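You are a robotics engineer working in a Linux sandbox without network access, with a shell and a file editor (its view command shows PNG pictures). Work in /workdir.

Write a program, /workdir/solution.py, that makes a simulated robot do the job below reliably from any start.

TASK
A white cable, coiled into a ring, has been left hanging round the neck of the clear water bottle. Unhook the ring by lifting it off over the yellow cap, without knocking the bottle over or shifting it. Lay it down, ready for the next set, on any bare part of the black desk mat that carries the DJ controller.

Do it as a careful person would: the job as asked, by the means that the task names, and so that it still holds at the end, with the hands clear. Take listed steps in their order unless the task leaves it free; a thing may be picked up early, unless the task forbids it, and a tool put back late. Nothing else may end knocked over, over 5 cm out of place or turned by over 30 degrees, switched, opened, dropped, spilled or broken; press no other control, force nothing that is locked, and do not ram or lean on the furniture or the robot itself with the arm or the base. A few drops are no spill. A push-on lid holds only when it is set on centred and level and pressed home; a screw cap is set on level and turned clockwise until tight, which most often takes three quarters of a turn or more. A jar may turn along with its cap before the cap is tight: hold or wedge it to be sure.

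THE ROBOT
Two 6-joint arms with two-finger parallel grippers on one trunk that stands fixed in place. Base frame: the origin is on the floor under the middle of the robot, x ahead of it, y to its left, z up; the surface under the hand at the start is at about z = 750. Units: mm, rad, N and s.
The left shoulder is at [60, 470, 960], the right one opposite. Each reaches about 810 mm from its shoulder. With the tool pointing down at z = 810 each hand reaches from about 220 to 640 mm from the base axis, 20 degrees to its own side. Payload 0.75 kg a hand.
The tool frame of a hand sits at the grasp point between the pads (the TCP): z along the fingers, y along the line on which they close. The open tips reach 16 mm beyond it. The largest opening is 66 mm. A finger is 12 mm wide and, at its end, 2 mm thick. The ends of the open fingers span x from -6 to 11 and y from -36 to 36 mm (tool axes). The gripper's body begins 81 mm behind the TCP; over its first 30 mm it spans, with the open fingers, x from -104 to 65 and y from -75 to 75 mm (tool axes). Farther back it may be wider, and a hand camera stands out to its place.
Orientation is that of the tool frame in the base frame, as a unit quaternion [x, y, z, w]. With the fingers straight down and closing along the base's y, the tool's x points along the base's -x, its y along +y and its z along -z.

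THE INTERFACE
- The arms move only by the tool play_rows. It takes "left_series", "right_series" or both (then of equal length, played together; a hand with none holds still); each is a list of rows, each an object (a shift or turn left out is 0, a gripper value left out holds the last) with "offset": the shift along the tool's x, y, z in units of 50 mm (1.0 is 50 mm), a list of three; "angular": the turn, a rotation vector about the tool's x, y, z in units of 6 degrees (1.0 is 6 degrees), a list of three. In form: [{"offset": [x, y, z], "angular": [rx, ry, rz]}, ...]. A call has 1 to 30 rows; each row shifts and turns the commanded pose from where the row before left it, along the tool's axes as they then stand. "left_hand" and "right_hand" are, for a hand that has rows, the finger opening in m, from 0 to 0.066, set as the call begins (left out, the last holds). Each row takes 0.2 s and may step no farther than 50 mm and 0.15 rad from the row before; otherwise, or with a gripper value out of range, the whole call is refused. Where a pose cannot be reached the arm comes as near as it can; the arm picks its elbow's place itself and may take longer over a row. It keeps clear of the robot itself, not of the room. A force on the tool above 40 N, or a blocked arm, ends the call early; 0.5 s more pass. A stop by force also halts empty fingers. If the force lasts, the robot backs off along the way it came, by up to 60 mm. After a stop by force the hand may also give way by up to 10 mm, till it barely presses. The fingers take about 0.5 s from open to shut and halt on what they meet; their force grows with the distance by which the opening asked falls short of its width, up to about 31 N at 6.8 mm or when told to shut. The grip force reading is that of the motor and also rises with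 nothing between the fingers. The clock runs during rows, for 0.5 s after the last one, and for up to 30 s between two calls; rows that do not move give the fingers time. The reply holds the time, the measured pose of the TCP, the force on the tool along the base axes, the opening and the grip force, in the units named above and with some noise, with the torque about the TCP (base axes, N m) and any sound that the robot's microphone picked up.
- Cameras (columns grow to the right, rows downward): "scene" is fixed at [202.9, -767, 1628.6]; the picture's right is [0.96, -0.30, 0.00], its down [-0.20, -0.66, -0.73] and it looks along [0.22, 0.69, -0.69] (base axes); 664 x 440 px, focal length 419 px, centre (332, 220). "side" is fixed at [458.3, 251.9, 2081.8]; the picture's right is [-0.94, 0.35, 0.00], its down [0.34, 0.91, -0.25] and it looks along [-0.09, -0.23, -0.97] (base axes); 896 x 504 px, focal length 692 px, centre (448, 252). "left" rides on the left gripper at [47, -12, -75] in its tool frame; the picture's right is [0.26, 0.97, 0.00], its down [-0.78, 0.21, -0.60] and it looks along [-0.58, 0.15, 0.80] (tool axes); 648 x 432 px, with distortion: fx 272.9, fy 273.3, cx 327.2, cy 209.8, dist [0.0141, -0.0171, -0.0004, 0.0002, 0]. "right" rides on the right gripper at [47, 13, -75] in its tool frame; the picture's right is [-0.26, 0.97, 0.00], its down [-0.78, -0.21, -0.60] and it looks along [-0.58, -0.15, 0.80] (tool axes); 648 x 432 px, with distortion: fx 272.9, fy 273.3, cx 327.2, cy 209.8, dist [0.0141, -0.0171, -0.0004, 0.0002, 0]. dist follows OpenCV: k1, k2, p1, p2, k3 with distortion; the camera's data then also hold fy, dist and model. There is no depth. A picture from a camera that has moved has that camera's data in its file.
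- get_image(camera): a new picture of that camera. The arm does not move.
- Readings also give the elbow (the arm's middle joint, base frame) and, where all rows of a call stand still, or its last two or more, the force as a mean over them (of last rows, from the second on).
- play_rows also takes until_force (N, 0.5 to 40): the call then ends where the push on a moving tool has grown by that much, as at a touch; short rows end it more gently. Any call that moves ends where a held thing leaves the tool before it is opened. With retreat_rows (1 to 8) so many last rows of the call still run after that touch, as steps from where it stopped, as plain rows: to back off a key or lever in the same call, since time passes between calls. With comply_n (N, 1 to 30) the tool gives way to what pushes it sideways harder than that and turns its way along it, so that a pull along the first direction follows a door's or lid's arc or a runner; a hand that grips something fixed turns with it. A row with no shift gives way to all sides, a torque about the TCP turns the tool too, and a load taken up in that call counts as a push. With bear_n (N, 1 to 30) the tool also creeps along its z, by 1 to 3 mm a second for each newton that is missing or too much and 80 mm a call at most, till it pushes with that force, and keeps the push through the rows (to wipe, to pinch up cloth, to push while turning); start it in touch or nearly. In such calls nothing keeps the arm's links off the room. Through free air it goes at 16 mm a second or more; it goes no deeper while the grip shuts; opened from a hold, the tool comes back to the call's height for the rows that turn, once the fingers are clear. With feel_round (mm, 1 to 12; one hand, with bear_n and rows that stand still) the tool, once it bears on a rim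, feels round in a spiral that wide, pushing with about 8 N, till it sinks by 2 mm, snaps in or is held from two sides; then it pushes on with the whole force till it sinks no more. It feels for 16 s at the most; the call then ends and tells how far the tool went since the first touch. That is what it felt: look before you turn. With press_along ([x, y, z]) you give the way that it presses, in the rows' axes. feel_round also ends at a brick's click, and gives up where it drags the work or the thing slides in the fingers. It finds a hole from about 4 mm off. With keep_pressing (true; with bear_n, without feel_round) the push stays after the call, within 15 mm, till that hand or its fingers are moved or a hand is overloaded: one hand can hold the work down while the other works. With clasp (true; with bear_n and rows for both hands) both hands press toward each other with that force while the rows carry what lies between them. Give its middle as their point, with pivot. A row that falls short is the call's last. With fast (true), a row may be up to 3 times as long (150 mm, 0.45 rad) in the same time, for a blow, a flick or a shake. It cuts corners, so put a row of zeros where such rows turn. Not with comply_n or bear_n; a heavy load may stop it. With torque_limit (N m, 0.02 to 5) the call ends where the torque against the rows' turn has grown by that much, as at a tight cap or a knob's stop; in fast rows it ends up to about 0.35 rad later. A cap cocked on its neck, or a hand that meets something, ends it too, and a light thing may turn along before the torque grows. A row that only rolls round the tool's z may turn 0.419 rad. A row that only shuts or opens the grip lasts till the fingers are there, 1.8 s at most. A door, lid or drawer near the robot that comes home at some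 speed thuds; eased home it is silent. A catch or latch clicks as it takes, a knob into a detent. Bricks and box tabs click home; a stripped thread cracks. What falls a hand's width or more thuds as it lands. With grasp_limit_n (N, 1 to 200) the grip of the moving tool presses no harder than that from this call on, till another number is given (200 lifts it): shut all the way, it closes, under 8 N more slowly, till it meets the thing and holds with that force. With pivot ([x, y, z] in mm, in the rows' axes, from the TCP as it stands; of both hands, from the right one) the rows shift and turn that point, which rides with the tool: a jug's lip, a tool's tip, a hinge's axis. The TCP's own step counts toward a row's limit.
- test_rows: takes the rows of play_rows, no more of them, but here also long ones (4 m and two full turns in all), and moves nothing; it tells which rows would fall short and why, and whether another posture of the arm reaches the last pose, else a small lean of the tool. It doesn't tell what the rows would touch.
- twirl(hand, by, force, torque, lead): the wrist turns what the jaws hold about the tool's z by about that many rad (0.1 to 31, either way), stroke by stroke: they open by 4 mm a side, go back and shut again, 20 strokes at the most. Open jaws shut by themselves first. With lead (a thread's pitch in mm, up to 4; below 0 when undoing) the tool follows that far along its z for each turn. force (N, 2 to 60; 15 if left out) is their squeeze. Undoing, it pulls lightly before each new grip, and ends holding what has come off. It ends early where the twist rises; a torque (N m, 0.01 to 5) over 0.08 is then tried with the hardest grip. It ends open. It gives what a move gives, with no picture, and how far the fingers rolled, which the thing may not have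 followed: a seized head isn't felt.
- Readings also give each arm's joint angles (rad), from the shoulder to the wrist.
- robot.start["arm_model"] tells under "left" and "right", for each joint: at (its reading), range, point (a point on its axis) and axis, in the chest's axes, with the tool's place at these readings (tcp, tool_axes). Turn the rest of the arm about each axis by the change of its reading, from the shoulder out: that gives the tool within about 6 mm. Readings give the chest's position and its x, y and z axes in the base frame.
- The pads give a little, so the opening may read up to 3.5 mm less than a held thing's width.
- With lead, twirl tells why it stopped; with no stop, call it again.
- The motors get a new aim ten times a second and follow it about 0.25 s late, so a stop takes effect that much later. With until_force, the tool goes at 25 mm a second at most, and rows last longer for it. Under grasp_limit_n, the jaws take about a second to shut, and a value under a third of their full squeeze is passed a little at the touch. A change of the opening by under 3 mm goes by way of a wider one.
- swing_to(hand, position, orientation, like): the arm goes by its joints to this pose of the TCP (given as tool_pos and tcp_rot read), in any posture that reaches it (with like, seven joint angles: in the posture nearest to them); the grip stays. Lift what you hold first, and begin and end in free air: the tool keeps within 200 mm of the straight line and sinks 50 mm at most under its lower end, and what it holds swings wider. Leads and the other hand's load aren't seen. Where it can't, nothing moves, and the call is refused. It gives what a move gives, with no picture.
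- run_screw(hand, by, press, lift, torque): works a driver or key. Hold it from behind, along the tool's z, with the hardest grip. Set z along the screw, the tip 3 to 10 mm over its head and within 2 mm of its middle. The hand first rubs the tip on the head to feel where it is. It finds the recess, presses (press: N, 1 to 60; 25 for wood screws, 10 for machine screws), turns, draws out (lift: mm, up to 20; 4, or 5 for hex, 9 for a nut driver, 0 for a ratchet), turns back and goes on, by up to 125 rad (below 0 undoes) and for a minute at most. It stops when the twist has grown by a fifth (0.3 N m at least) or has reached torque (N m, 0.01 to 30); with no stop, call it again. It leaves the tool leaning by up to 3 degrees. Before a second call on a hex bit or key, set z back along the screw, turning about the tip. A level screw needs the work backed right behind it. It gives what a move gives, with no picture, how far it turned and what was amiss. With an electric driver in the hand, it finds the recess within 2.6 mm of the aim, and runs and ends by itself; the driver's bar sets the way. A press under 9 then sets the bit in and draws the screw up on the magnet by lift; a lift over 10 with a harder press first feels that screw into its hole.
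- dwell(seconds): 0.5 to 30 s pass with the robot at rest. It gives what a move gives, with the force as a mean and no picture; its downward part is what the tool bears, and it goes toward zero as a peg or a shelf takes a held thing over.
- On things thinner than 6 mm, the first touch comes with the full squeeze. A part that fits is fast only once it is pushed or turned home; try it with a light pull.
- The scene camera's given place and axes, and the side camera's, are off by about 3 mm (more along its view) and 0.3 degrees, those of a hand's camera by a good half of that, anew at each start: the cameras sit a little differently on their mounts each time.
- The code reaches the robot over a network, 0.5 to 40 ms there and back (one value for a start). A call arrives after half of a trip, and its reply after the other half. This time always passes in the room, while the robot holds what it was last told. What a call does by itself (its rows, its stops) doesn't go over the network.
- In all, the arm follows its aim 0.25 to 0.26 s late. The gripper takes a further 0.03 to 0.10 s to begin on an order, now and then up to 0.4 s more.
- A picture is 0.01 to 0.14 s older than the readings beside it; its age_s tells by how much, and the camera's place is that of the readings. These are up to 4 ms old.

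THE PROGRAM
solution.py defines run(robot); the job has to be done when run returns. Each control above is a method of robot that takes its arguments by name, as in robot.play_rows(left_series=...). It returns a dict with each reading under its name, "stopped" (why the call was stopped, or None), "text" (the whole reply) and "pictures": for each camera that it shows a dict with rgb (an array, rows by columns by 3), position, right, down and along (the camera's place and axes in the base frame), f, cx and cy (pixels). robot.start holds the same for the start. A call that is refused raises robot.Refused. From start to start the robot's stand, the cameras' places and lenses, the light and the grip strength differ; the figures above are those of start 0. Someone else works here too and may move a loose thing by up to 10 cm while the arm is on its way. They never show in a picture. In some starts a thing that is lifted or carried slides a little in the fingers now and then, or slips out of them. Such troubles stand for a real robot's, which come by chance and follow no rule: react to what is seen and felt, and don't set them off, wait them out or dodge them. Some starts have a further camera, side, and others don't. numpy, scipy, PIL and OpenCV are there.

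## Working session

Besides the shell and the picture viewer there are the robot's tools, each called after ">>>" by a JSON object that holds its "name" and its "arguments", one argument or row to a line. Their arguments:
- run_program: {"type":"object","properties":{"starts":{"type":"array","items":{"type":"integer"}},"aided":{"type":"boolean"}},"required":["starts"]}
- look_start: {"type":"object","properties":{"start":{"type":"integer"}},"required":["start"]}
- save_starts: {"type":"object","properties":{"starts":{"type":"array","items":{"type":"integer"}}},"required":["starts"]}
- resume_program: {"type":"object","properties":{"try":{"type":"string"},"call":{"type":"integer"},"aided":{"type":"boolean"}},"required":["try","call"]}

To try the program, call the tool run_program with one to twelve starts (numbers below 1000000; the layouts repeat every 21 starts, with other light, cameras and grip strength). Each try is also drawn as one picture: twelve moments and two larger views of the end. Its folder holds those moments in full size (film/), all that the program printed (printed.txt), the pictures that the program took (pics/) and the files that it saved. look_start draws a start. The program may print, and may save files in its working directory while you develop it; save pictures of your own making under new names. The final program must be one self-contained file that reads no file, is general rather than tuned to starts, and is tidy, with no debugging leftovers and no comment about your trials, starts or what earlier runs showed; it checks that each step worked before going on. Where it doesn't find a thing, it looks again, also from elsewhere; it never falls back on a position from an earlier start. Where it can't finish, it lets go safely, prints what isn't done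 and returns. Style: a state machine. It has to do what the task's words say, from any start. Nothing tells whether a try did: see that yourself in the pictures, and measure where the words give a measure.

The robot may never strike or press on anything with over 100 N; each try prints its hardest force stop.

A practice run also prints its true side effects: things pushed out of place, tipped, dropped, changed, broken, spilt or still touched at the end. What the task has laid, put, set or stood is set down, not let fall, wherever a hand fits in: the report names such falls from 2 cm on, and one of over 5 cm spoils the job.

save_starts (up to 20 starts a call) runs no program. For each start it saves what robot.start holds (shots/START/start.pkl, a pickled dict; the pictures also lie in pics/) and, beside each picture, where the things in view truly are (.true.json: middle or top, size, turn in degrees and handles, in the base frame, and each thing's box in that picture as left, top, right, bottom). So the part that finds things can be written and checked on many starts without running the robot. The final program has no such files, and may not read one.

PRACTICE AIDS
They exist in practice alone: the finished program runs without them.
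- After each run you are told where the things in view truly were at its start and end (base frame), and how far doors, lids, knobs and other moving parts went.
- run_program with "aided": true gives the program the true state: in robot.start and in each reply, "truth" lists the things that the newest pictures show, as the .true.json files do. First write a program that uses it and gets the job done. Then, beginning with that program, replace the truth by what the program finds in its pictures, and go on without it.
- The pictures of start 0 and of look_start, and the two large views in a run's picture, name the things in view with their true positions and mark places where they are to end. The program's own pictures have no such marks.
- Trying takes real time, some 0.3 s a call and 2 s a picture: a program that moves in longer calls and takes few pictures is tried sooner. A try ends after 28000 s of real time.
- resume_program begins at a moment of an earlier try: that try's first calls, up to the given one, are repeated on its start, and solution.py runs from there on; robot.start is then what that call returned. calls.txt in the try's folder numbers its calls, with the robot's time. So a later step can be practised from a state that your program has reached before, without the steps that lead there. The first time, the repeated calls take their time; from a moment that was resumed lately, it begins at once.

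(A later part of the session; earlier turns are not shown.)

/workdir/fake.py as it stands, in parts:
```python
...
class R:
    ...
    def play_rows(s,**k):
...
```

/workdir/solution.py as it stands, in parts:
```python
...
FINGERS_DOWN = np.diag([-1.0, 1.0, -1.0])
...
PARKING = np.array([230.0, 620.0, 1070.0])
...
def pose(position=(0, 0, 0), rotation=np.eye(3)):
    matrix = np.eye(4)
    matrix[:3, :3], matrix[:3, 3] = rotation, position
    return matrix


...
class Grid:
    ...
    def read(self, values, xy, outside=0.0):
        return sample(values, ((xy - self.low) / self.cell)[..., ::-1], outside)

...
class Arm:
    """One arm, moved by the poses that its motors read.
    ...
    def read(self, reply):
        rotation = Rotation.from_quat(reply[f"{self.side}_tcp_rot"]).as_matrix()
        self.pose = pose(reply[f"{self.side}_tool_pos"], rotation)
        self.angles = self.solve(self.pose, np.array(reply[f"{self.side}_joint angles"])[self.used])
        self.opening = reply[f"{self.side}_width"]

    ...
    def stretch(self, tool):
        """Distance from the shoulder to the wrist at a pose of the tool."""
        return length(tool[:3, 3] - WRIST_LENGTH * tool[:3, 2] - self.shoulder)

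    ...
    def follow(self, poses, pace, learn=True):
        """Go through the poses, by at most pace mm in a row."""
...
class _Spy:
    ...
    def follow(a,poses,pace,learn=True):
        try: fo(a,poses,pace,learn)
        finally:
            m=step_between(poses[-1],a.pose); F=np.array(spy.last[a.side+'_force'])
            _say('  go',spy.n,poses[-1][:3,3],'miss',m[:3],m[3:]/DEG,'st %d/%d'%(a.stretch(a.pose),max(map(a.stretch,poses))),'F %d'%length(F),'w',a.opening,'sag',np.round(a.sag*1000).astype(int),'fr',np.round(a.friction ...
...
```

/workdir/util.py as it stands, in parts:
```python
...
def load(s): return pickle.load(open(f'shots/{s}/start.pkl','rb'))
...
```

View /workdir/runs/014_start22/film.png

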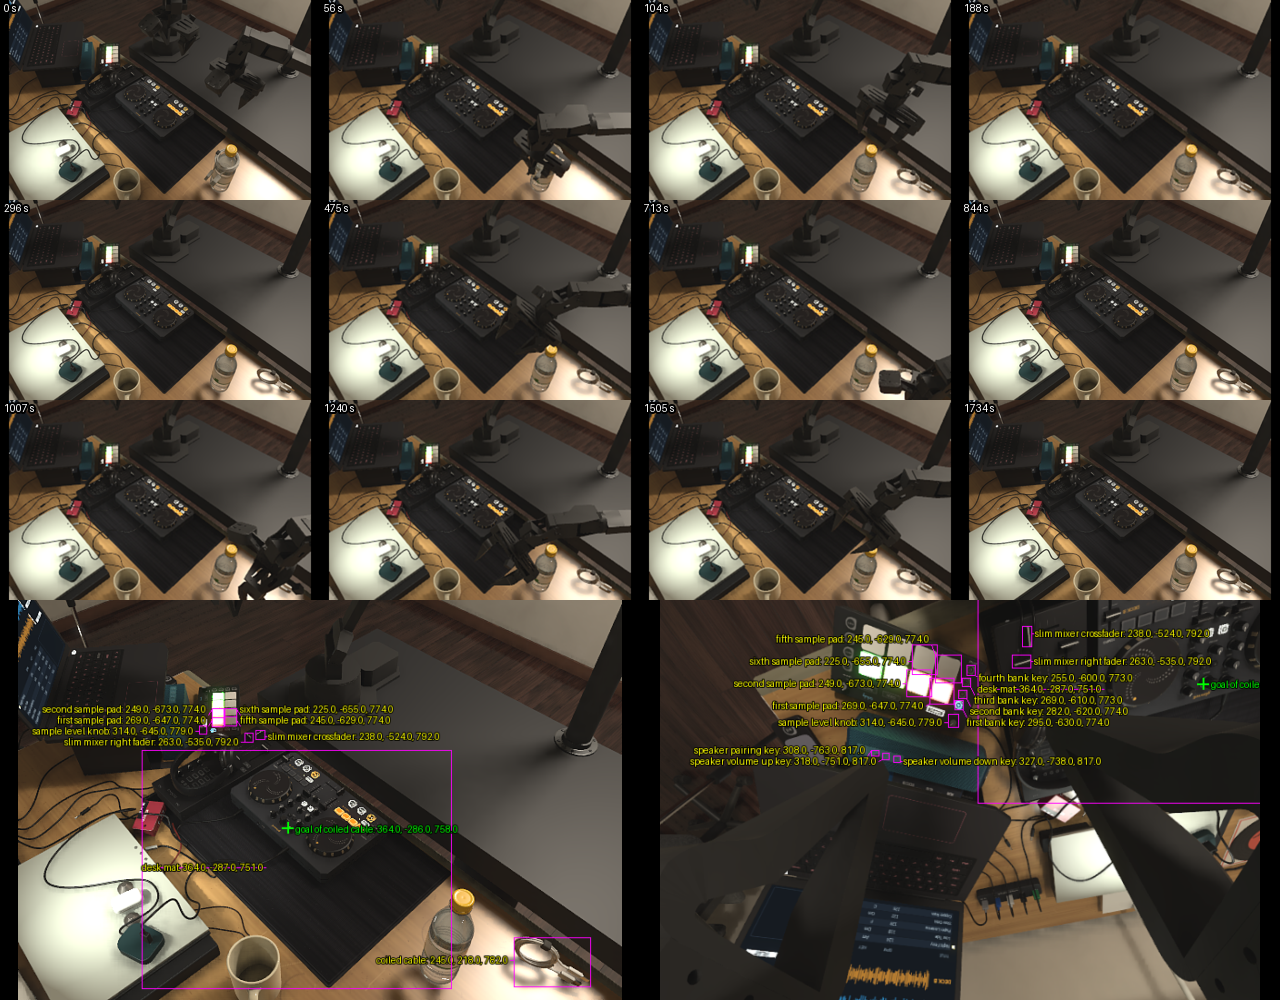

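```bash
cd /workdir && sed -n '/== search_desk/,$p' runs/014_start26/trace.txt | grep -v -E "^  (match|see)" | cut -c1-230 | head -64; grep -n -i "out of reach" -r runs/014_start26/calls.txt | head -3; head -c 1500 runs/014_start26/calls.txt
```

```text
== search_desk call 76 t 123.6
  go 77 [302.6 264.8 883.6] miss [ 3.9 -0.4  4.2] [ 0.3 -1.9  0.2] st 301/521 F 8 w 65.8 sag [  5   4  -7 -11   1  11] fr [ 3 13  5  5  3  7]
== approach call 78 t 129.9
  grasp [60.   0.5 -9. ] [0. 0. 0.] room 40
  go 80 [209.5 238.9 857.8] miss [ 4.2 -0.6  1.8] [ 0.4 -1.6  0.2] st 279/301 F 2 w 65.8 sag [  5   4  -7 -11   1  11] fr [ 3 13  5  5  3  7]
  grip 81 52 w 51.8 moved [-0.7  0.2 -0.4] F [2.9, -1.3, 1.7]
  go 83 [212.1 240.9 819.4] miss [ 5.6 -0.7  2.9] [ 0.5 -1.8 -0.1] st 273/270 F 5 w 51.8 sag [ 2  6 -3 -1  0  1] fr [ 2 14  7  2  3  2]
  !! 85 play_rows None | ["left hand out of reach, approached as far as the arm can: row 4 (row 4: the arm would meet the robot's body; short by 10.0 mm and 0.017 rad)", "left joints allow a turn about the tool's z of: [0.873, 0.0
  go 85 [212.3 241.  791. ] miss [ 7.1  0.1 13.1] [ 0.5 -2.  -0.4] st 270/266 F 8 w 51.8 sag [  0  16   3   9 -10  -9] fr [ 2 19 10  6  8  7]
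  !! 87 play_rows None | ["left hand out of reach, approached as far as the arm can: row 3 (row 3: the arm would meet the robot's body; short by 6.0 mm and 0.017 rad)", "left joints allow a turn about the tool's z of: [0.873, 0.0]
  go 87 [213.  240.9 791.1] miss [ 6.8  2.1 12.2] [ 0.6 -2.1 -0.5] st 269/268 F 7 w 51.8 sag [  0  26   5  19 -20 -19] fr [ 2 24 11  6 11 10]
  !! 89 play_rows None | ["left hand out of reach, approached as far as the arm can: row 3 (row 3: the arm would meet the robot's body; short by 6.0 mm and 0.017 rad)", "left joints allow a turn about the tool's z of: [0.873, 0.0]
  go 89 [212.6 241.1 790.9] miss [ 7.1  3.7 12. ] [ 1.2 -2.7 -1. ] st 268/267 F 7 w 51.8 sag [ -3  36   7  29 -30 -29] fr [ 2 29 12  6 11 10]
  !! 91 play_rows None | ["left hand out of reach, approached as far as the arm can: row 3 (row 3: the arm would meet the robot's body; short by 5.0 mm and 0.017 rad)", "left joints allow a turn about the tool's z of: [0.873, 0.0]
  go 91 [212.6 241.  777.5] miss [10.4  6.  22.8] [ 1.5 -3.4 -1.6] st 267/266 F 6 w 51.8 sag [ -4  46   9  39 -40 -39] fr [ 2 32 13  6 11 10]
  go 93 [212.6 240.8 777.6] miss [10.4  9.  22.2] [ 2.2 -3.2 -1.8] st 267/266 F 6 w 51.8 sag [ -4  56  10  49 -50 -49] fr [ 2 32 14  6 11 10]
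  !! 95 play_rows None | ["left hand out of reach, approached as far as the arm can: row 5 (row 5: the arm would meet the robot's body; short by 5.0 mm and 0.017 rad)", "left joints allow a turn about the tool's z of: [0.873, 0.0]
  go 95 [212.5 240.9 777.3] miss [ 9.5  9.8 23.1] [ 2.6 -3.2 -2.6] st 266/266 F 7 w 51.8 sag [ -5  66  11  59 -60 -59] fr [ 2 32 14  6 11 10]
  !! 97 play_rows None | ["left hand out of reach, approached as far as the arm can: row 5 (row 5: the arm would meet the robot's body; short by 3.0 mm and 0.017 rad)", "left joints allow a turn about the tool's z of: [0.873, 0.0]
  go 97 [212.4 241.1 777.1] miss [ 9.2 11.2 23. ] [ 2.7 -3.5 -3.2] st 264/265 F 7 w 51.8 sag [ -5  76   9  69 -70 -69] fr [ 2 32 13  6 11 10]
  go 99 [212.6 241.3 777. ] miss [16.   1.7 24.1] [ 1.7 -4.  -3.1] st 272/265 F 7 w 51.8 sag [ -5  86  19  79 -80 -79] fr [ 2 32  8  6 11 10]
  !! 101 play_rows None | ["left hand out of reach, approached as far as the arm can: row 5 (row 5: the arm would meet the robot's body; short by 5.0 mm and 0.017 rad)", "left joints allow a turn about the tool's z of: [0.698, 0.0
  go 101 [212.4 241.  777.1] miss [11.1 10.9 21.4] [ 2.7 -3.8 -3.4] st 265/265 F 7 w 51.8 sag [ -5  96  18  89 -90 -89] fr [ 2 32  8  6 11 10]
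  go 103 [212.4 241.2 777. ] miss [10.9 11.2 20.4] [ 2.9 -3.7 -3.8] st 265/265 F 6 w 51.8 sag [  -5  106   18   99 -100  -99] fr [ 2 32  8  6 11 10]
  go 105 [212.5 241.2 777. ] miss [12.2 12.6 21.2] [ 3.  -4.1 -4.9] st 264/265 F 7 w 51.8 sag [  -5  116   18  109 -110 -109] fr [ 2 32  8  6 11 10]
  PRINT APPROACH: the hand does not settle at the ring
== recover call 106 t 162.6
  release z 757.4 [-155.9    1.4 -178.9] F [1.2, -2.7, 6.7]
  grip 107 52 w 51.8 moved [-0.5  0.6 -1.2] F [-0.9, 0.4, 5.9]
  go 108 [217.7 251.5 862.8] miss [ 0.8 -9.4 27.8] [ 0.7 -1.9 -6.4] st 294/279 F 8 w 51.8 sag [ -15  126   28  119 -120  -99] fr [ 2 27  5  6  6  5]
== survey call 108 t 166.2
  go 109 [ 230. -620. 1070.] miss [ 0.5 -1.4  1.6] [ 0.3 -1.3  0. ] st 384/383 F 6 w 66.1 sag [0 0 0 0 0 0] fr [ 4 20 13  4  7  6]
  go 111 [ 230.1  626.7 1069.8] miss [48.8 -5.4 36.3] [ -5.2 -10.8  -8.6] st 427/390 F 9 w 51.8 sag [ -15  126   28  119 -120  -99] fr [ 2 27  5  6  6  5]
  grip 112 66 w 65.8 moved [-0.3  0.6  1.7] F [1.6, 2.2, -6.0]
  calib [0.  1.3 2.8]
  mat [ 366. -242.] 0.0
== map_mat call 115 t 177.8
  go 117 [ 375.2   16.7 1031. ] miss [-20.8 -40.5 -28.8] [ 4.1  0.1 -9.5] st 569/554 F 24 w 65.8 sag [ -15  126   28  119 -120  -99] fr [ 2 27  5  6  6  5]
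== find_bottle call 118 t 191.3
  go 119 [ 403.4  143.1 1066.4] miss [-12.7 -52.9   0.3] [  1.7  -0.  -10.5] st 552/569 F 21 w 65.8 sag [ -15  126   28  119 -120  -99] fr [ 2 27  5  6  6  5]
  go 121 [ 417.3  148.2 1016.9] miss [-10.6 -48.    3.7] [ 0.1 -0.  -8.8] st 531/552 F 20 w 65.8 sag [ -15  126   28  119 -120  -99] fr [ 2 27  5  6  6  5]
== find_ring call 122 t 198.1
  go 123 [ 399.5  143.9 1024.5] miss [-10.  -46.1   1.7] [ 0.9 -0.2 -9.2] st 529/531 F 23 w 65.8 sag [ -15  126   28  119 -120  -99] fr [ 2 27  5  6  6  5]
  go 125 [ 399.5  173.4 1024.1] miss [ -8.  -46.4   6.8] [ 0.6 -0.8 -8.7] st 511/529 F 21 w 65.8 sag [ -15  126   28  119 -120  -99] fr [ 2 27  5  6  6  5]
  go 127 [ 399.9  113.2 1024.4] miss [-11.9 -41.5 -13.2] [ 2.4  0.9 -9. ] st 546/527 F 23 w 65.8 sag [ -15  126   28  119 -120  -99] fr [ 2 27  5  6  6  5]
== search_desk call 128 t 207.0
  go 129 [299.1 257.4 881.3] miss [ -2.1 -12.5  14.2] [ 1.6 -0.4 -5.3] st 319/546 F 7 w 65.8 sag [ -15  126   28  119 -120  -99] fr [ 2 27  5  6  6  5]
== approach call 130 t 213.0
  grasp [60.   0.5 -9. ] [0. 0. 0.] room 34
  go 132 [206.3 228.5 862. ] miss [1.  1.3 7.7] [ 2.6 -1.  -3.2] st 306/319 F 4 w 65.8 sag [ -15  126   28  119 -120  -99] fr [ 2 27  5  6  6  5]
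  grip 133 52 w 51.8 moved [-0.5  0.2 -0.3] F [2.2, -1.3, 5.5]
  go 135 [210.5 237.3 818.7] miss [ 7.1  7.1 13.5] [ 2.4 -2.6 -2.6] st 280/278 F 7 w 51.8 sag [ -18  136   34  129 -130 -109] fr [ 3 32  8  6 11 10]
  go 137 [211.9 239.7 819.5] miss [ 6.  10.6  8.7] [ 2.9 -2.2 -2.8] st 275/275 F 7 w 51.8 sag [ -20  146   35  139 -140 -119] fr [ 4 32  9  6 11 10]
  go 139 [212.7 239.2 789.4] miss [ 9.2 18.1 10. ] [ 3.3 -2.6 -2.5] st 266/270 F 8 w 51.8 sag [ -12  156   27  149 -150 -129] fr [ 2 32  5  6 11 10]
  go 141 [212.7 240.7 789.7] miss [11.1 13.2  7.4] [ 2.8 -3.1 -3.3] st 266/268 F 8 w 51.8 sag [  -8  166   23  159 -160 -139] fr [ 4 32  7  6 11 10]
  go 143 [212.7 240.8 789.6] miss [9.8 9.9 4.9] [ 2.5 -3.1 -3.6] st 266/267 F 9 w 51.8 sag [  -7  176   21  169 -170 -149] fr [ 4 32  8  6 11 10]
  !! 145 play_rows None | ["left hand out of reach, approached as far as the arm can: row 4 (row 4: the arm would meet the robot's body; short by 7.0 mm and 0.035 rad)", "left joints allow a turn about the tool's z of: [0.698, 0.0
  go 145 [212.8 240.7 776.7] miss [13.4 11.6 10.9] [ 3.3 -3.8 -5.4] st 266/266 F 7 w 51.8 sag [  -5  186   21  179 -180 -159] fr [ 5 32  8  6 11 10]
  !! 147 play_rows None | ["left hand out of reach, approached as far as the arm can: row 4 (row 4: the arm would meet the robot's body; short by 5.0 mm and 0.052 rad)", "left joints allow a turn about the tool's z of: [0.698, 0.0
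  go 147 [212.4 241.  777. ] miss [12.8 18.6  9.3] [ 5.1 -3.7 -8.5] st 264/265 F 6 w 51.8 sag [  -2  196   18  189 -190 -168] fr [ 6 32  7  6 11 10]
  go 149 [212.5 241.1 776.7] miss [15.  14.4 10.1] [ 4.2 -4.4 -9. ] st 264/265 F 7 w 51.8 sag [   0  206   16  199 -200 -177] fr [ 6 32  7  6 11 10]
  go 151 [212.6 241.  776.7] miss [16.3 11.8  8.5] [ 3.8 -4.6 -9.1] st 265/265 F 5 w 51.8 sag [   2  216   17  209 -210 -184] fr [ 6 32  7  6 11 10]
  go 153 [212.6 241.  776.8] miss [15.6 11.3  5.6] [ 3.9 -4.5 -9. ] st 265/265 F 6 w 51.8 sag [   2  225   17  219 -220 -194] fr [ 6 32  7  6 11 10]
  go 155 [212.6 241.1 776.9] miss [13.9 16.4  2.8] [ 4.5 -4.4 -9.4] st 262/265 F 8 w 51.8 sag [   3  231   12  229 -230 -204] fr [ 6 32  5  6 11 10]
1 4.4 s play_rows
2 11.0 s play_rows
3 13.7 s play_rows
4 14.8 s play_rows
5 14.8 s get_image
6 14.9 s get_image
7 15.0 s get_image
8 22.3 s play_rows
9 28.0 s play_rows
10 28.0 s get_image
11 31.3 s play_rows
12 31.3 s get_image
13 33.6 s play_rows
14 33.6 s get_image
15 35.5 s play_rows
16 35.5 s get_image
17 38.8 s play_rows
18 39.9 s play_rows
19 39.9 s get_image
20 41.6 s play_rows
21 41.6 s get_image
22 43.0 s play_rows
23 43.0 s get_image
24 44.3 s play_rows
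25 44.4 s get_image
26 45.5 s play_rows
27 45.5 s get_image
28 46.5 s play_rows
29 46.5 s get_image
30 47.6 s play_rows
31 47.6 s get_image
32 49.2 s play_rows
33 50.5 s play_rows
34 50.5 s get_image
35 51.8 s play_rows
36 51.9 s get_image
37 53.2 s play_rows
38 53.2 s get_image
39 54.3 s play_rows
40 54.3 s get_image
41 55.7 s play_rows
42 55.7 s get_image
43 57.0 s play_rows
44 57.0 s get_image
45 58.4 s play_rows
46 58.4 s get_image
47 59.7 s play_rows
48 59.7 s get_image
49 66.8 s play_rows
50 73.3 s play_rows
51 76.2 s play_rows
52 77.8 s play_rows
53 79.3 s play_rows
54 80.6 s play_rows
55 82.1 s play_rows
56 83.7 s play_rows
57 85.0 s play_rows
58 91.6 s play_rows
59 94.7 s play_rows
60 96.0 s play_rows
61 96.1 s get_image
62 96.1 s get_image
63 96.2 s get_image
64 103.6 s play_rows
65 109.7 s play_rows
66 109.7 s get_image
67 113.0 s play_rows
68 113.0 s get_image
69 115.3 s play_rows
70 115.4 s get_image
71 117.4 s play_rows
72 117.4 s get_image
73 120.4 s play_rows
74 120.4 s get_image
75 123.6 s play_row
```

```bash
cd /workdir && grep -h "!!" runs/00[6-9]*/trace.txt runs/01[0-3]*/trace.txt | cut -c1-200 | head -20
python - <<'E'
import glob,re,numpy as np
S=[];M=[]
for f in glob.glob('/workdir/runs/01[01]*/trace.txt')+glob.glob('/workdir/runs/00[78]*/trace.txt'):
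    st=''
    for l in open(f):
        if l.startswith('=='): st=l.split()[1]
        if l.startswith('  go'):
            g=re.findall(r'\[(.*?)\]',l); v=[np.array(x.split(),float) for x in g]
            S.append(v[3]); M.append((np.linalg.norm(v[1]),np.linalg.norm(v[2]),st,f[14:30]))
S=np.array(S); print(S.min(0),S.max(0))
print(sorted(M,key=lambda m:-m[0])[:8]); print(sorted(M,key=lambda m:-m[1])[:8])
E
cat src/a_*.py src/d_*.py > solution.py; cat >> solution.py <<'E'
def run(robot):
    np.set_printoptions(suppress=True,precision=1)
    a=Arm(robot,'left'); b=Arm(robot,'right'); b.follow([pose(PARKING*(1,-1,1),FINGERS_DOWN)],35)
    def show(tag,r): a.read(r); print(tag,a.pose[:3,3],'st %.0f'%a.stretch(a.pose),r['stopped'],[l for l in r['text'].split('\n') if 'reach' in l])
    a.follow([pose((260,300,1000),FINGERS_DOWN),pose((212,300,850),FINGERS_DOWN)],28)
    print(a.pose[:3,3])
    t=robot.test_rows(left_series=[{'offset':[1.6,0,0]}]); print({k:v for k,v in t.items() if k!='pictures'})
    t=robot.test_rows(left_series=[{'offset':[-1,0,0]}]); print({k:v for k,v in t.items() if k!='pictures'})
    r=robot.play_rows(left_series=[{'offset':[.2,0,0]}]*8); show('in 80',r); print(list(r))
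    r=robot.play_rows(left_series=[{'offset':[-.2,0,0]}]*8); show('out 80',r)
    a.aim=a.pose; a.follow([pose((260,400,1050),FINGERS_DOWN),pose((560,470,1100),FINGERS_DOWN)],28); print(a.pose[:3,3],a.stretch(a.pose))
    r=robot.play_rows(left_series=[{'offset':[-.3,0,0]}]*8); show('out 120',r)
    r=robot.play_rows(left_series=[{'offset':[.3,0,0]}]*8); show('in 120',r)
E
```

```text
  !! 55 play_rows stopped in row 1 (left hand): the force on the tool passed its limit at 40 N (the readings are from after the stop); the commanded pose is now the measured one | ["left joints allow 
  !! 81 play_rows stopped in row 1 (left hand): the force on the tool changed by as much as was asked; the commanded pose now lies on the row's line, as far along as the tool got | ["left joints allow
[ -6. -34. -24. -11. -15. -11.] [ 4.  2. 15. 23. 13.  8.]
[(np.float64(15.352849898308783), np.float64(1.8138357147217055), 'map_mat', '011_start1001/tr'), (np.float64(14.482403115505381), np.float64(1.8788294228055937), 'approach', '011_start1001/tr'), (np.float64(14.022838514366482), np.float64(1.9949937343260002), 'find_bottle', '011_start1001/tr'), (np.float64(13.931977605494492), np.float64(2.1563858652847823), 'find_bottle', '011_start1001/tr'), (np.float64(13.631214179228497), np.float64(1.7578395831246945), 'find_ring', '011_start1001/tr'), (np.float64(11.970797801316333), np.float64(1.6155494421403511), 'approach', '008_start121/tra'), (np.float64(11.84229707446997), np.float64(1.3304134695650072), 'approach', '008_start121/tra'), (np.float64(11.417092449481173), np.float64(0.9899494936611665), 'lay', '008_start115/tra')]
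[(np.float64(13.931977605494492), np.float64(2.1563858652847823), 'find_bottle', '011_start1001/tr'), (np.float64(14.022838514366482), np.float64(1.9949937343260002), 'find_bottle', '011_start1001/tr'), (np.float64(14.482403115505381), np.float64(1.8788294228055937), 'approach', '011_start1001/tr'), (np.float64(6.47765389628066), np.float64(1.8275666882497066), 'survey', '007_start10/trac'), (np.float64(11.042644610780517), np.float64(1.8275666882497064), 'approach', '007_start11/trac'), (np.float64(15.352849898308783), np.float64(1.8138357147217055), 'map_mat', '011_start1001/tr'), (np.float64(7.0992957397195395), np.float64(1.8027756377319946), 'survey', '011_start5005/tr'), (np.float64(8.845337754998393), np.float64(1.8), 'survey', '011_start11011/t')]
```

>>> {"name": "run_program", "arguments": {
  "starts": [2]
}}

```text
start 2: the program ran to its end; ended at 22 s after 9 calls; force stops 0; side effects: none; picture: runs/015_start2/film.png
truly, at the start (base frame, mm): coiled cable middle [393.0, 150.0, 906.0], turned 1.0 degrees; desk mat middle [364.0, -237.0, 751.0], turned -90.0 degrees; lid middle [370.0, 150.0, 960.0], turned -90.0 degrees; water bottle middle [370.0, 150.0, 856.0], turned -90.0 degrees; left jog wheel middle [329.0, -152.0, 793.0], turned to -0.0 degrees (shut 0.0, open 360.0); left filter knob middle [305.0, -216.0, 794.0], turned to -0.0 degrees (shut -140.0, open 140.0); left bass knob middle [328.0, -216.0, 794.0], turned to -0.0 degrees (shut -140.0, open 140.0); left treble knob middle [350.0, -217.0, 794.0], turned to -0.0 degrees (shut -140.0, open 140.0); left deck second pad middle [268.0, -149.0, 787.0], slid to -0.0 (shut 0.0, open 2.0); left deck third pad middle [268.0, -169.0, 787.0], slid to -0.0 (shut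 0.0, open 2.0); left channel fader middle [285.0, -217.0, 792.0], slid to 36.0 (shut 0.0, open 36.0); left deck first pad middle [269.0, -130.0, 787.0], slid to -0.0 (shut 0.0, open 2.0); left deck fourth pad middle [268.0, -188.0, 787.0], slid to -0.0 (shut 0.0, open 2.0); left gain knob middle [373.0, -217.0, 794.0], turned to 40.0 degrees (shut -140.0, open 140.0); left tempo fader middle [252.0, -108.0, 791.0], slid to 18.0 (shut 0.0, open 36.0); left pad mode key middle [253.0, -130.0, 787.0], slid to -0.0 (shut 0.0, open 2.0)
truly, at the end (base frame, mm): coiled cable middle [393.0, 150.0, 906.0], turned 1.0 degrees; desk mat middle [364.0, -237.0, 751.0], turned -90.0 degrees; speaker volume down key middle [327.0, -688.0, 817.0], slid to -0.0 (shut 0.0, open 2.0); speaker volume up key middle [317.0, -701.0, 817.0], slid to -0.0 (shut 0.0, open 2.0); speaker pairing key middle [308.0, -713.0, 817.0], slid to -0.0 (shut 0.0, open 2.0); speaker power key middle [299.0, -726.0, 817.0], slid to -0.0 (shut 0.0, open 2.0); second sample pad middle [249.0, -623.0, 774.0], slid to -0.0 (shut 0.0, open 2.0); sixth sample pad middle [225.0, -605.0, 774.0], slid to -0.0 (shut 0.0, open 2.0); third sample pad middle [229.0, -649.0, 774.0], slid to -0.0 (shut 0.0, open 2.0); seventh sample pad middle [205.0, -630.0, 774.0], slid to -0.0 (shut 0.0, open 2.0); first sample pad middle [269.0, -597.0, 774.0], slid to -0.0 (shut 0.0, open 2.0); fifth sample pad middle [245.0, -579.0, 774.0], slid to -0.0 (shut 0.0, open 2.0); roll mode key middle [273.0, -642.0, 774.0], slid to -0.0 (shut 0.0, open 2.0); cues mode key middle [253.0, -667.0, 774.0], slid to -0.0 (shut 0.0, open 2.0); fourth sample pad middle [209.0, -675.0, 774.0], slid to -0.0 (shut 0.0, open 2.0); eighth sample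 pad middle [185.0, -656.0, 774.0], slid to -0.0 (shut 0.0, open 2.0)
truly, parts that move: left jog wheel turns from 0 (shut) to 360 (open) degrees: -0 at the start, -0 to -0 on the way, -0 at the end; left filter knob turns from -140 (shut) to 140 (open) degrees: -0 at the start, -0 to -0 on the way, -0 at the end; left bass knob turns from -140 (shut) to 140 (open) degrees: -0 at the start, -0 to -0 on the way, -0 at the end; left treble knob turns from -140 (shut) to 140 (open) degrees: -0 at the start, -0 to -0 on the way, -0 at the end; left deck second pad slides from 0 (shut) to 2 (open) mm: -0 at the start, -0 to -0 on the way, -0 at the end; left deck third pad slides from 0 (shut) to 2 (open) mm: -0 at the start, -0 to -0 on the way, -0 at the end; left channel fader slides from 0 (shut) to 36 (open) mm: 36 at the start, 36 to 36 on the way, 36 at the end; left deck first pad slides from 0 (shut) to 2 (open) mm: -0 at the start, -0 to -0 on the way, -0 at the end
[209.6 300.2 848. ]
{'stopped': None, 'text': "left hand would fall short: row 1 (row 1: the arm would meet the robot's body; short by 60.0 mm and 0.0 rad; no clear posture reaches the last pose from here)", 'left hand would fall short': "row 1 (row 1: the arm would meet the robot's body; short by 60.0 mm and 0.0 rad; no clear posture reaches the last pose from here)"}
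{'stopped': None, 'text': 'every row is in reach', 'every row is in reach': ''}
in 80 [192.7 302.  843.7] st 233 None ["left hand out of reach, approached as far as the arm can: row 3 (row 3: the arm would meet the robot's body; short by 10.0 mm and 0.0 rad)"]
['stopped', 'text', 'time', 'left_tool_pos', 'left_tcp_rot', 'left_force', 'left_moment', 'left_width', 'left_grasp_force', 'left_joint angles', 'left_elbow', 'left hand out of reach, approached as far as the arm can', 'right_tool_pos', 'right_tcp_rot', 'right_force', 'right_moment', 'right_width', 'right_grasp_force', 'right_joint angles', 'right_elbow', "left joints allow a turn about the tool's z of", 'chest position', 'chest axes', 'pictures']
out 80 [263.8 303.2 844.1] st 279 None []
[ 565.2  470.4 1090.3] 597.0926085820341
out 120 [ 575.3  470.7 1093.3] st 605 None ['left hand out of reach, approached as far as the arm can: row 1 (row 1: the arm is stretched; short by 6.0 mm and 0.0 rad)']
in 120 [ 460.9  471.3 1076.7] st 508 None []
```

```bash
cd /workdir && python - <<'E'
import glob,re,numpy as np
for f in sorted(glob.glob('runs/01[2-4]*/trace.txt')):
    st='';T=[];F=[];m=None
    for l in open(f):
        if l.startswith('=='): st=l.split()[1]
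        if l.startswith('  match'): m=float(l.split()[1])
        if st=='search_desk' and l.startswith('  see') and "'ring'" in l:
            fit=float(re.search(r"'ring': ([\d.]+)",l)[1]); p=np.array(re.search(r' ring \[(.*?)\]',l)[1].split(),float); t=re.search(r'TRUE \(\[(.*?)\]',l)
            t=np.array(t[1].split(','),float) if t else np.zeros(3)
            (T if np.linalg.norm((p-t)[:2])<50 else F).append((fit,m,tuple(p.round())))
    if T or F: print(f[5:16],'true',[(a,b) for a,b,_ in T[:8]],'false max',sorted(F)[::-1][:3],len(F))
E
sed -n '393,425p' runs/014_start22/trace.txt | cut -c1-190; python - <<'E'
import json
t=json.load(open('/workdir/shots/2/pics/000_side.true.json')) if __import__('os').path.exists('/workdir/shots/2/pics/000_side.true.json') else None
import glob
print(glob.glob('/workdir/shots/2/**/*.json',recursive=True))
E
```

```text
012_start14 true [(0.68, 0.88), (0.59, 0.87), (0.62, 0.5), (0.57, 0.47)] false max [] 0
012_start15 true [(0.64, 0.78), (0.53, 0.71)] false max [(0.27, 0.4, (np.float64(299.0), np.float64(-16.0), np.float64(802.0))), (0.24, 0.39, (np.float64(299.0), np.float64(-16.0), np.float64(802.0)))] 2
013_start21 true [(0.35, 0.45), (0.33, 0.43), (0.57, 0.63), (0.57, 0.63), (0.28, 0.41), (0.33, 0.42), (0.55, 0.58), (0.5, 0.57)] false max [] 0
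013_start22 true [(0.75, 0.85), (0.66, 0.84), (0.56, 0.57), (0.51, 0.51)] false max [(0.29, 0.35, (np.float64(264.0), np.float64(-172.0), np.float64(792.0))), (0.27, 0.4, (np.float64(270.0), np.float64(-226.0), np.float64(755.0))), (0.26, 0.4, (np.float64(272.0), np.float64(-212.0), np.float64(753.0)))] 4
013_start23 true [(0.73, 0.88), (0.64, 0.81), (0.65, 0.54), (0.55, 0.45)] false max [] 0
014_start21 true [(0.55, 0.67), (0.54, 0.66), (0.62, 0.8), (0.56, 0.77)] false max [(0.25, 0.38, (np.float64(266.0), np.float64(-53.0), np.float64(759.0))), (0.25, 0.36, (np.float64(268.0), np.float64(-63.0), np.float64(763.0)))] 2
014_start22 true [(0.27, 0.4), (0.27, 0.41), (0.18, 0.27), (0.18, 0.28), (0.28, 0.48), (0.28, 0.49), (0.25, 0.35), (0.22, 0.35)] false max [(0.34, 0.45, (np.float64(241.0), np.float64(-149.0), np.float64(802.0))), (0.34, 0.41, (np.float64(240.0), np.float64(-151.0), np.float64(801.0))), (0.34, 0.38, (np.float64(378.0), np.float64(97.0), np.float64(804.0)))] 156
014_start26 true [(0.48, 0.64), (0.6, 0.73), (0.45, 0.4), (0.44, 0.43), (0.6, 0.74), (0.47, 0.62), (0.55, 0.7), (0.64, 0.79)] false max [] 0
== search_desk call 223 t 532.8
  go 224 [ 232.5 -125.7  884.5] miss [3.9 0.9 0.6] [ 0.4 -0.3  0.1] st 538/561 F 7 w 65.9 sag [ -1  -7 -11  -1   4   0] fr [ 4 16  6  2  4  6]
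  see 225 {'mat': 0.11} err [ 3.8 -6.3  0.8] [ 3.1 -3.1 -0.3] cap [372.7  98.6 965.8] ring TRUE ([245.0, 218.0, 782.0], 108.0, 90) None
  match 0.36 of 60
  see 225 {'ring': 0.3, 'mat': 0.08} err [ 3.7 -5.8  4.8] [ 3.6 -3.1 -0.3] cap [372.4  98.8 966.1] ring [ 263.3 -170.7  791.5] [-83.6  -4.1  -0.2] TRUE ([245.0, 218.0, 782.0], 108.0, 90) Non
  match 0.34 of 60
  see 225 {'ring': 0.26, 'mat': 0.08} err [ 3.3 -5.8  4.4] [ 3.5 -3.2 -0.2] cap [372.2  98.8 966. ] ring [ 263.  -170.2  792.5] [-97.9  -1.8 179.6] TRUE ([245.0, 218.0, 782.0], 108.0, 90) No
  go 226 [ 264.7 -150.4  887.2] miss [ 2.4  0.8 -1.3] [ 0.2 -0.1  0.1] st 539/539 F 16 w 65.9 sag [ -1  -7 -11  -1   4   0] fr [ 4 16  6  2  4  6]
  see 227 {'mat': 0.09} err [ 3.8 -6.  -0.2] [ 3.4 -2.9 -0.3] cap [372.7  98.5 965.8] ring TRUE ([245.0, 218.0, 782.0], 108.0, 90) None
  match 0.42 of 60
  see 227 {'ring': 0.3, 'mat': 0.1} err [ 3.9 -5.6  0.2] [ 3.4 -2.7 -0.3] cap [372.8  98.6 965.9] ring [ 347.2 -315.7  760.6] [-16.   -2.1   3.5] TRUE ([245.0, 218.0, 782.0], 108.0, 90) None
  match 0.43 of 60
  see 227 {'ring': 0.3, 'mat': 0.09} err [ 3.8 -6.2 -0.8] [ 3.4 -2.8 -0.3] cap [372.8  98.5 965.8] ring [ 356.2 -315.   759.7] [-132.3   -0.2  178.1] TRUE ([245.0, 218.0, 782.0], 108.0, 90) 
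  match 0.43 of 60
  see 227 {'ring': 0.31, 'mat': 0.09} err [ 4.1 -6.3 -0. ] [ 3.5 -2.7 -0.4] cap [372.9  98.4 965.9] ring [ 239.  -156.3  798.1] [113.1   0.8  -0.9] TRUE ([245.0, 218.0, 782.0], 108.0, 90) No
  match 0.41 of 60
  see 227 {'ring': 0.34, 'mat': 0.09} err [ 3.8 -6.7 -4.1] [ 3.  -2.7 -0.3] cap [372.9  98.3 965.7] ring [ 240.3 -151.2  801. ] [ -62.6   -4.4 -175.6] TRUE ([245.0, 218.0, 782.0], 108.0, 90)
  match 0.47 of 60
  see 227 {'ring': 0.33, 'mat': 0.1} err [ 3.9 -7.  -4.7] [ 3.  -2.6 -0.3] cap [372.9  98.2 965.7] ring [ 240.7 -150.1  802.9] [ -62.    -5.  -173.8] TRUE ([245.0, 218.0, 782.0], 108.0, 90) 
  match 0.45 of 60
  see 227 {'ring': 0.3, 'mat': 0.09} err [ 4.1 -6.9 -4.5] [ 3.  -2.5 -0.4] cap [373.   98.4 965.7] ring [ 241.  -155.1  804.9] [114.5   9.4  -6.9] TRUE ([245.0, 218.0, 782.0], 108.0, 90) Non
== approach call 227 t 541.9
  grasp [-16.3  26.3  -9.4] [-150.  -24.    0.] room 131
  go 228 [193.7 -98.1 902.4] miss [-0.4  1.  -5.7] [ 0.7 -0.2 -0.2] st 501/539 F 20 w 65.9 sag [ -1  -7 -11  -1   4   0] fr [ 4 16  6  2  4  6]
  grip 229 32 w 32.1 moved [-0.6  0.8 -0.2] F [3.1, -10.9, -6.6]
  match 0.29 of 1
  see 230 {'ring': 0.22, 'mat': 0.29} err [-5.4 -3.2 -2.9] [ 3.2 -4.  -1.1] cap [373.2  98.  965.7] ring [ 245.4 -148.9  806.1] [ -63.3   -1.5 -169.3] TRUE ([245.0, 218.0, 782.0], 108.0, 90)
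  go 231 [ 210.9 -124.2  863.9] miss [ 1.2  1.4 -1. ] [ 0.2 -0.   0.4] st 538/538 F 20 w 32.1 sag [  0  -7 -13   1   4  -5] fr [ 3 16  7  2  4  4]
  match 0.25 of 1
  see 232 {'ring': 0.22, 'mat': 0.33} err [-6.1  1.1 -1.4] [ 3.5 -4.4 -1. ] cap [373.2  97.9 965.7] ring [ 245.4 -148.7  805.9] [ -63.2   -1.6 -168.8] TRUE ([245.0, 218.0, 782.0], 108.0, 90)
  go 233 [ 215.7 -138.9  834.1] miss [ 1.   1.  -0.9] [ 0.4 -0.1 -0. ] st 549/549 F 21 w 32.1 sag [  0  -8 -12   3   0  -5] fr [ 3 16  6  3  5  4]
  match 0.24 of 1
  PRINT APPROACH: the ring is not where it was
['/workdir/shots/2/pics/000_left.json', '/workdir/shots/2/pics/000_side.true.json', '/workdir/shots/2/pics/000_scene.json', '/workdir/shots/2/pics/000_scene.true.json', '/workdir/shots/2/pics/000_right.true.json', '/workdir/shots/2/pics/000_left.true.json', '/workdir/shots/2/pics/000_side.json', '/workdir/shots/2/pics/000_right.json']
```

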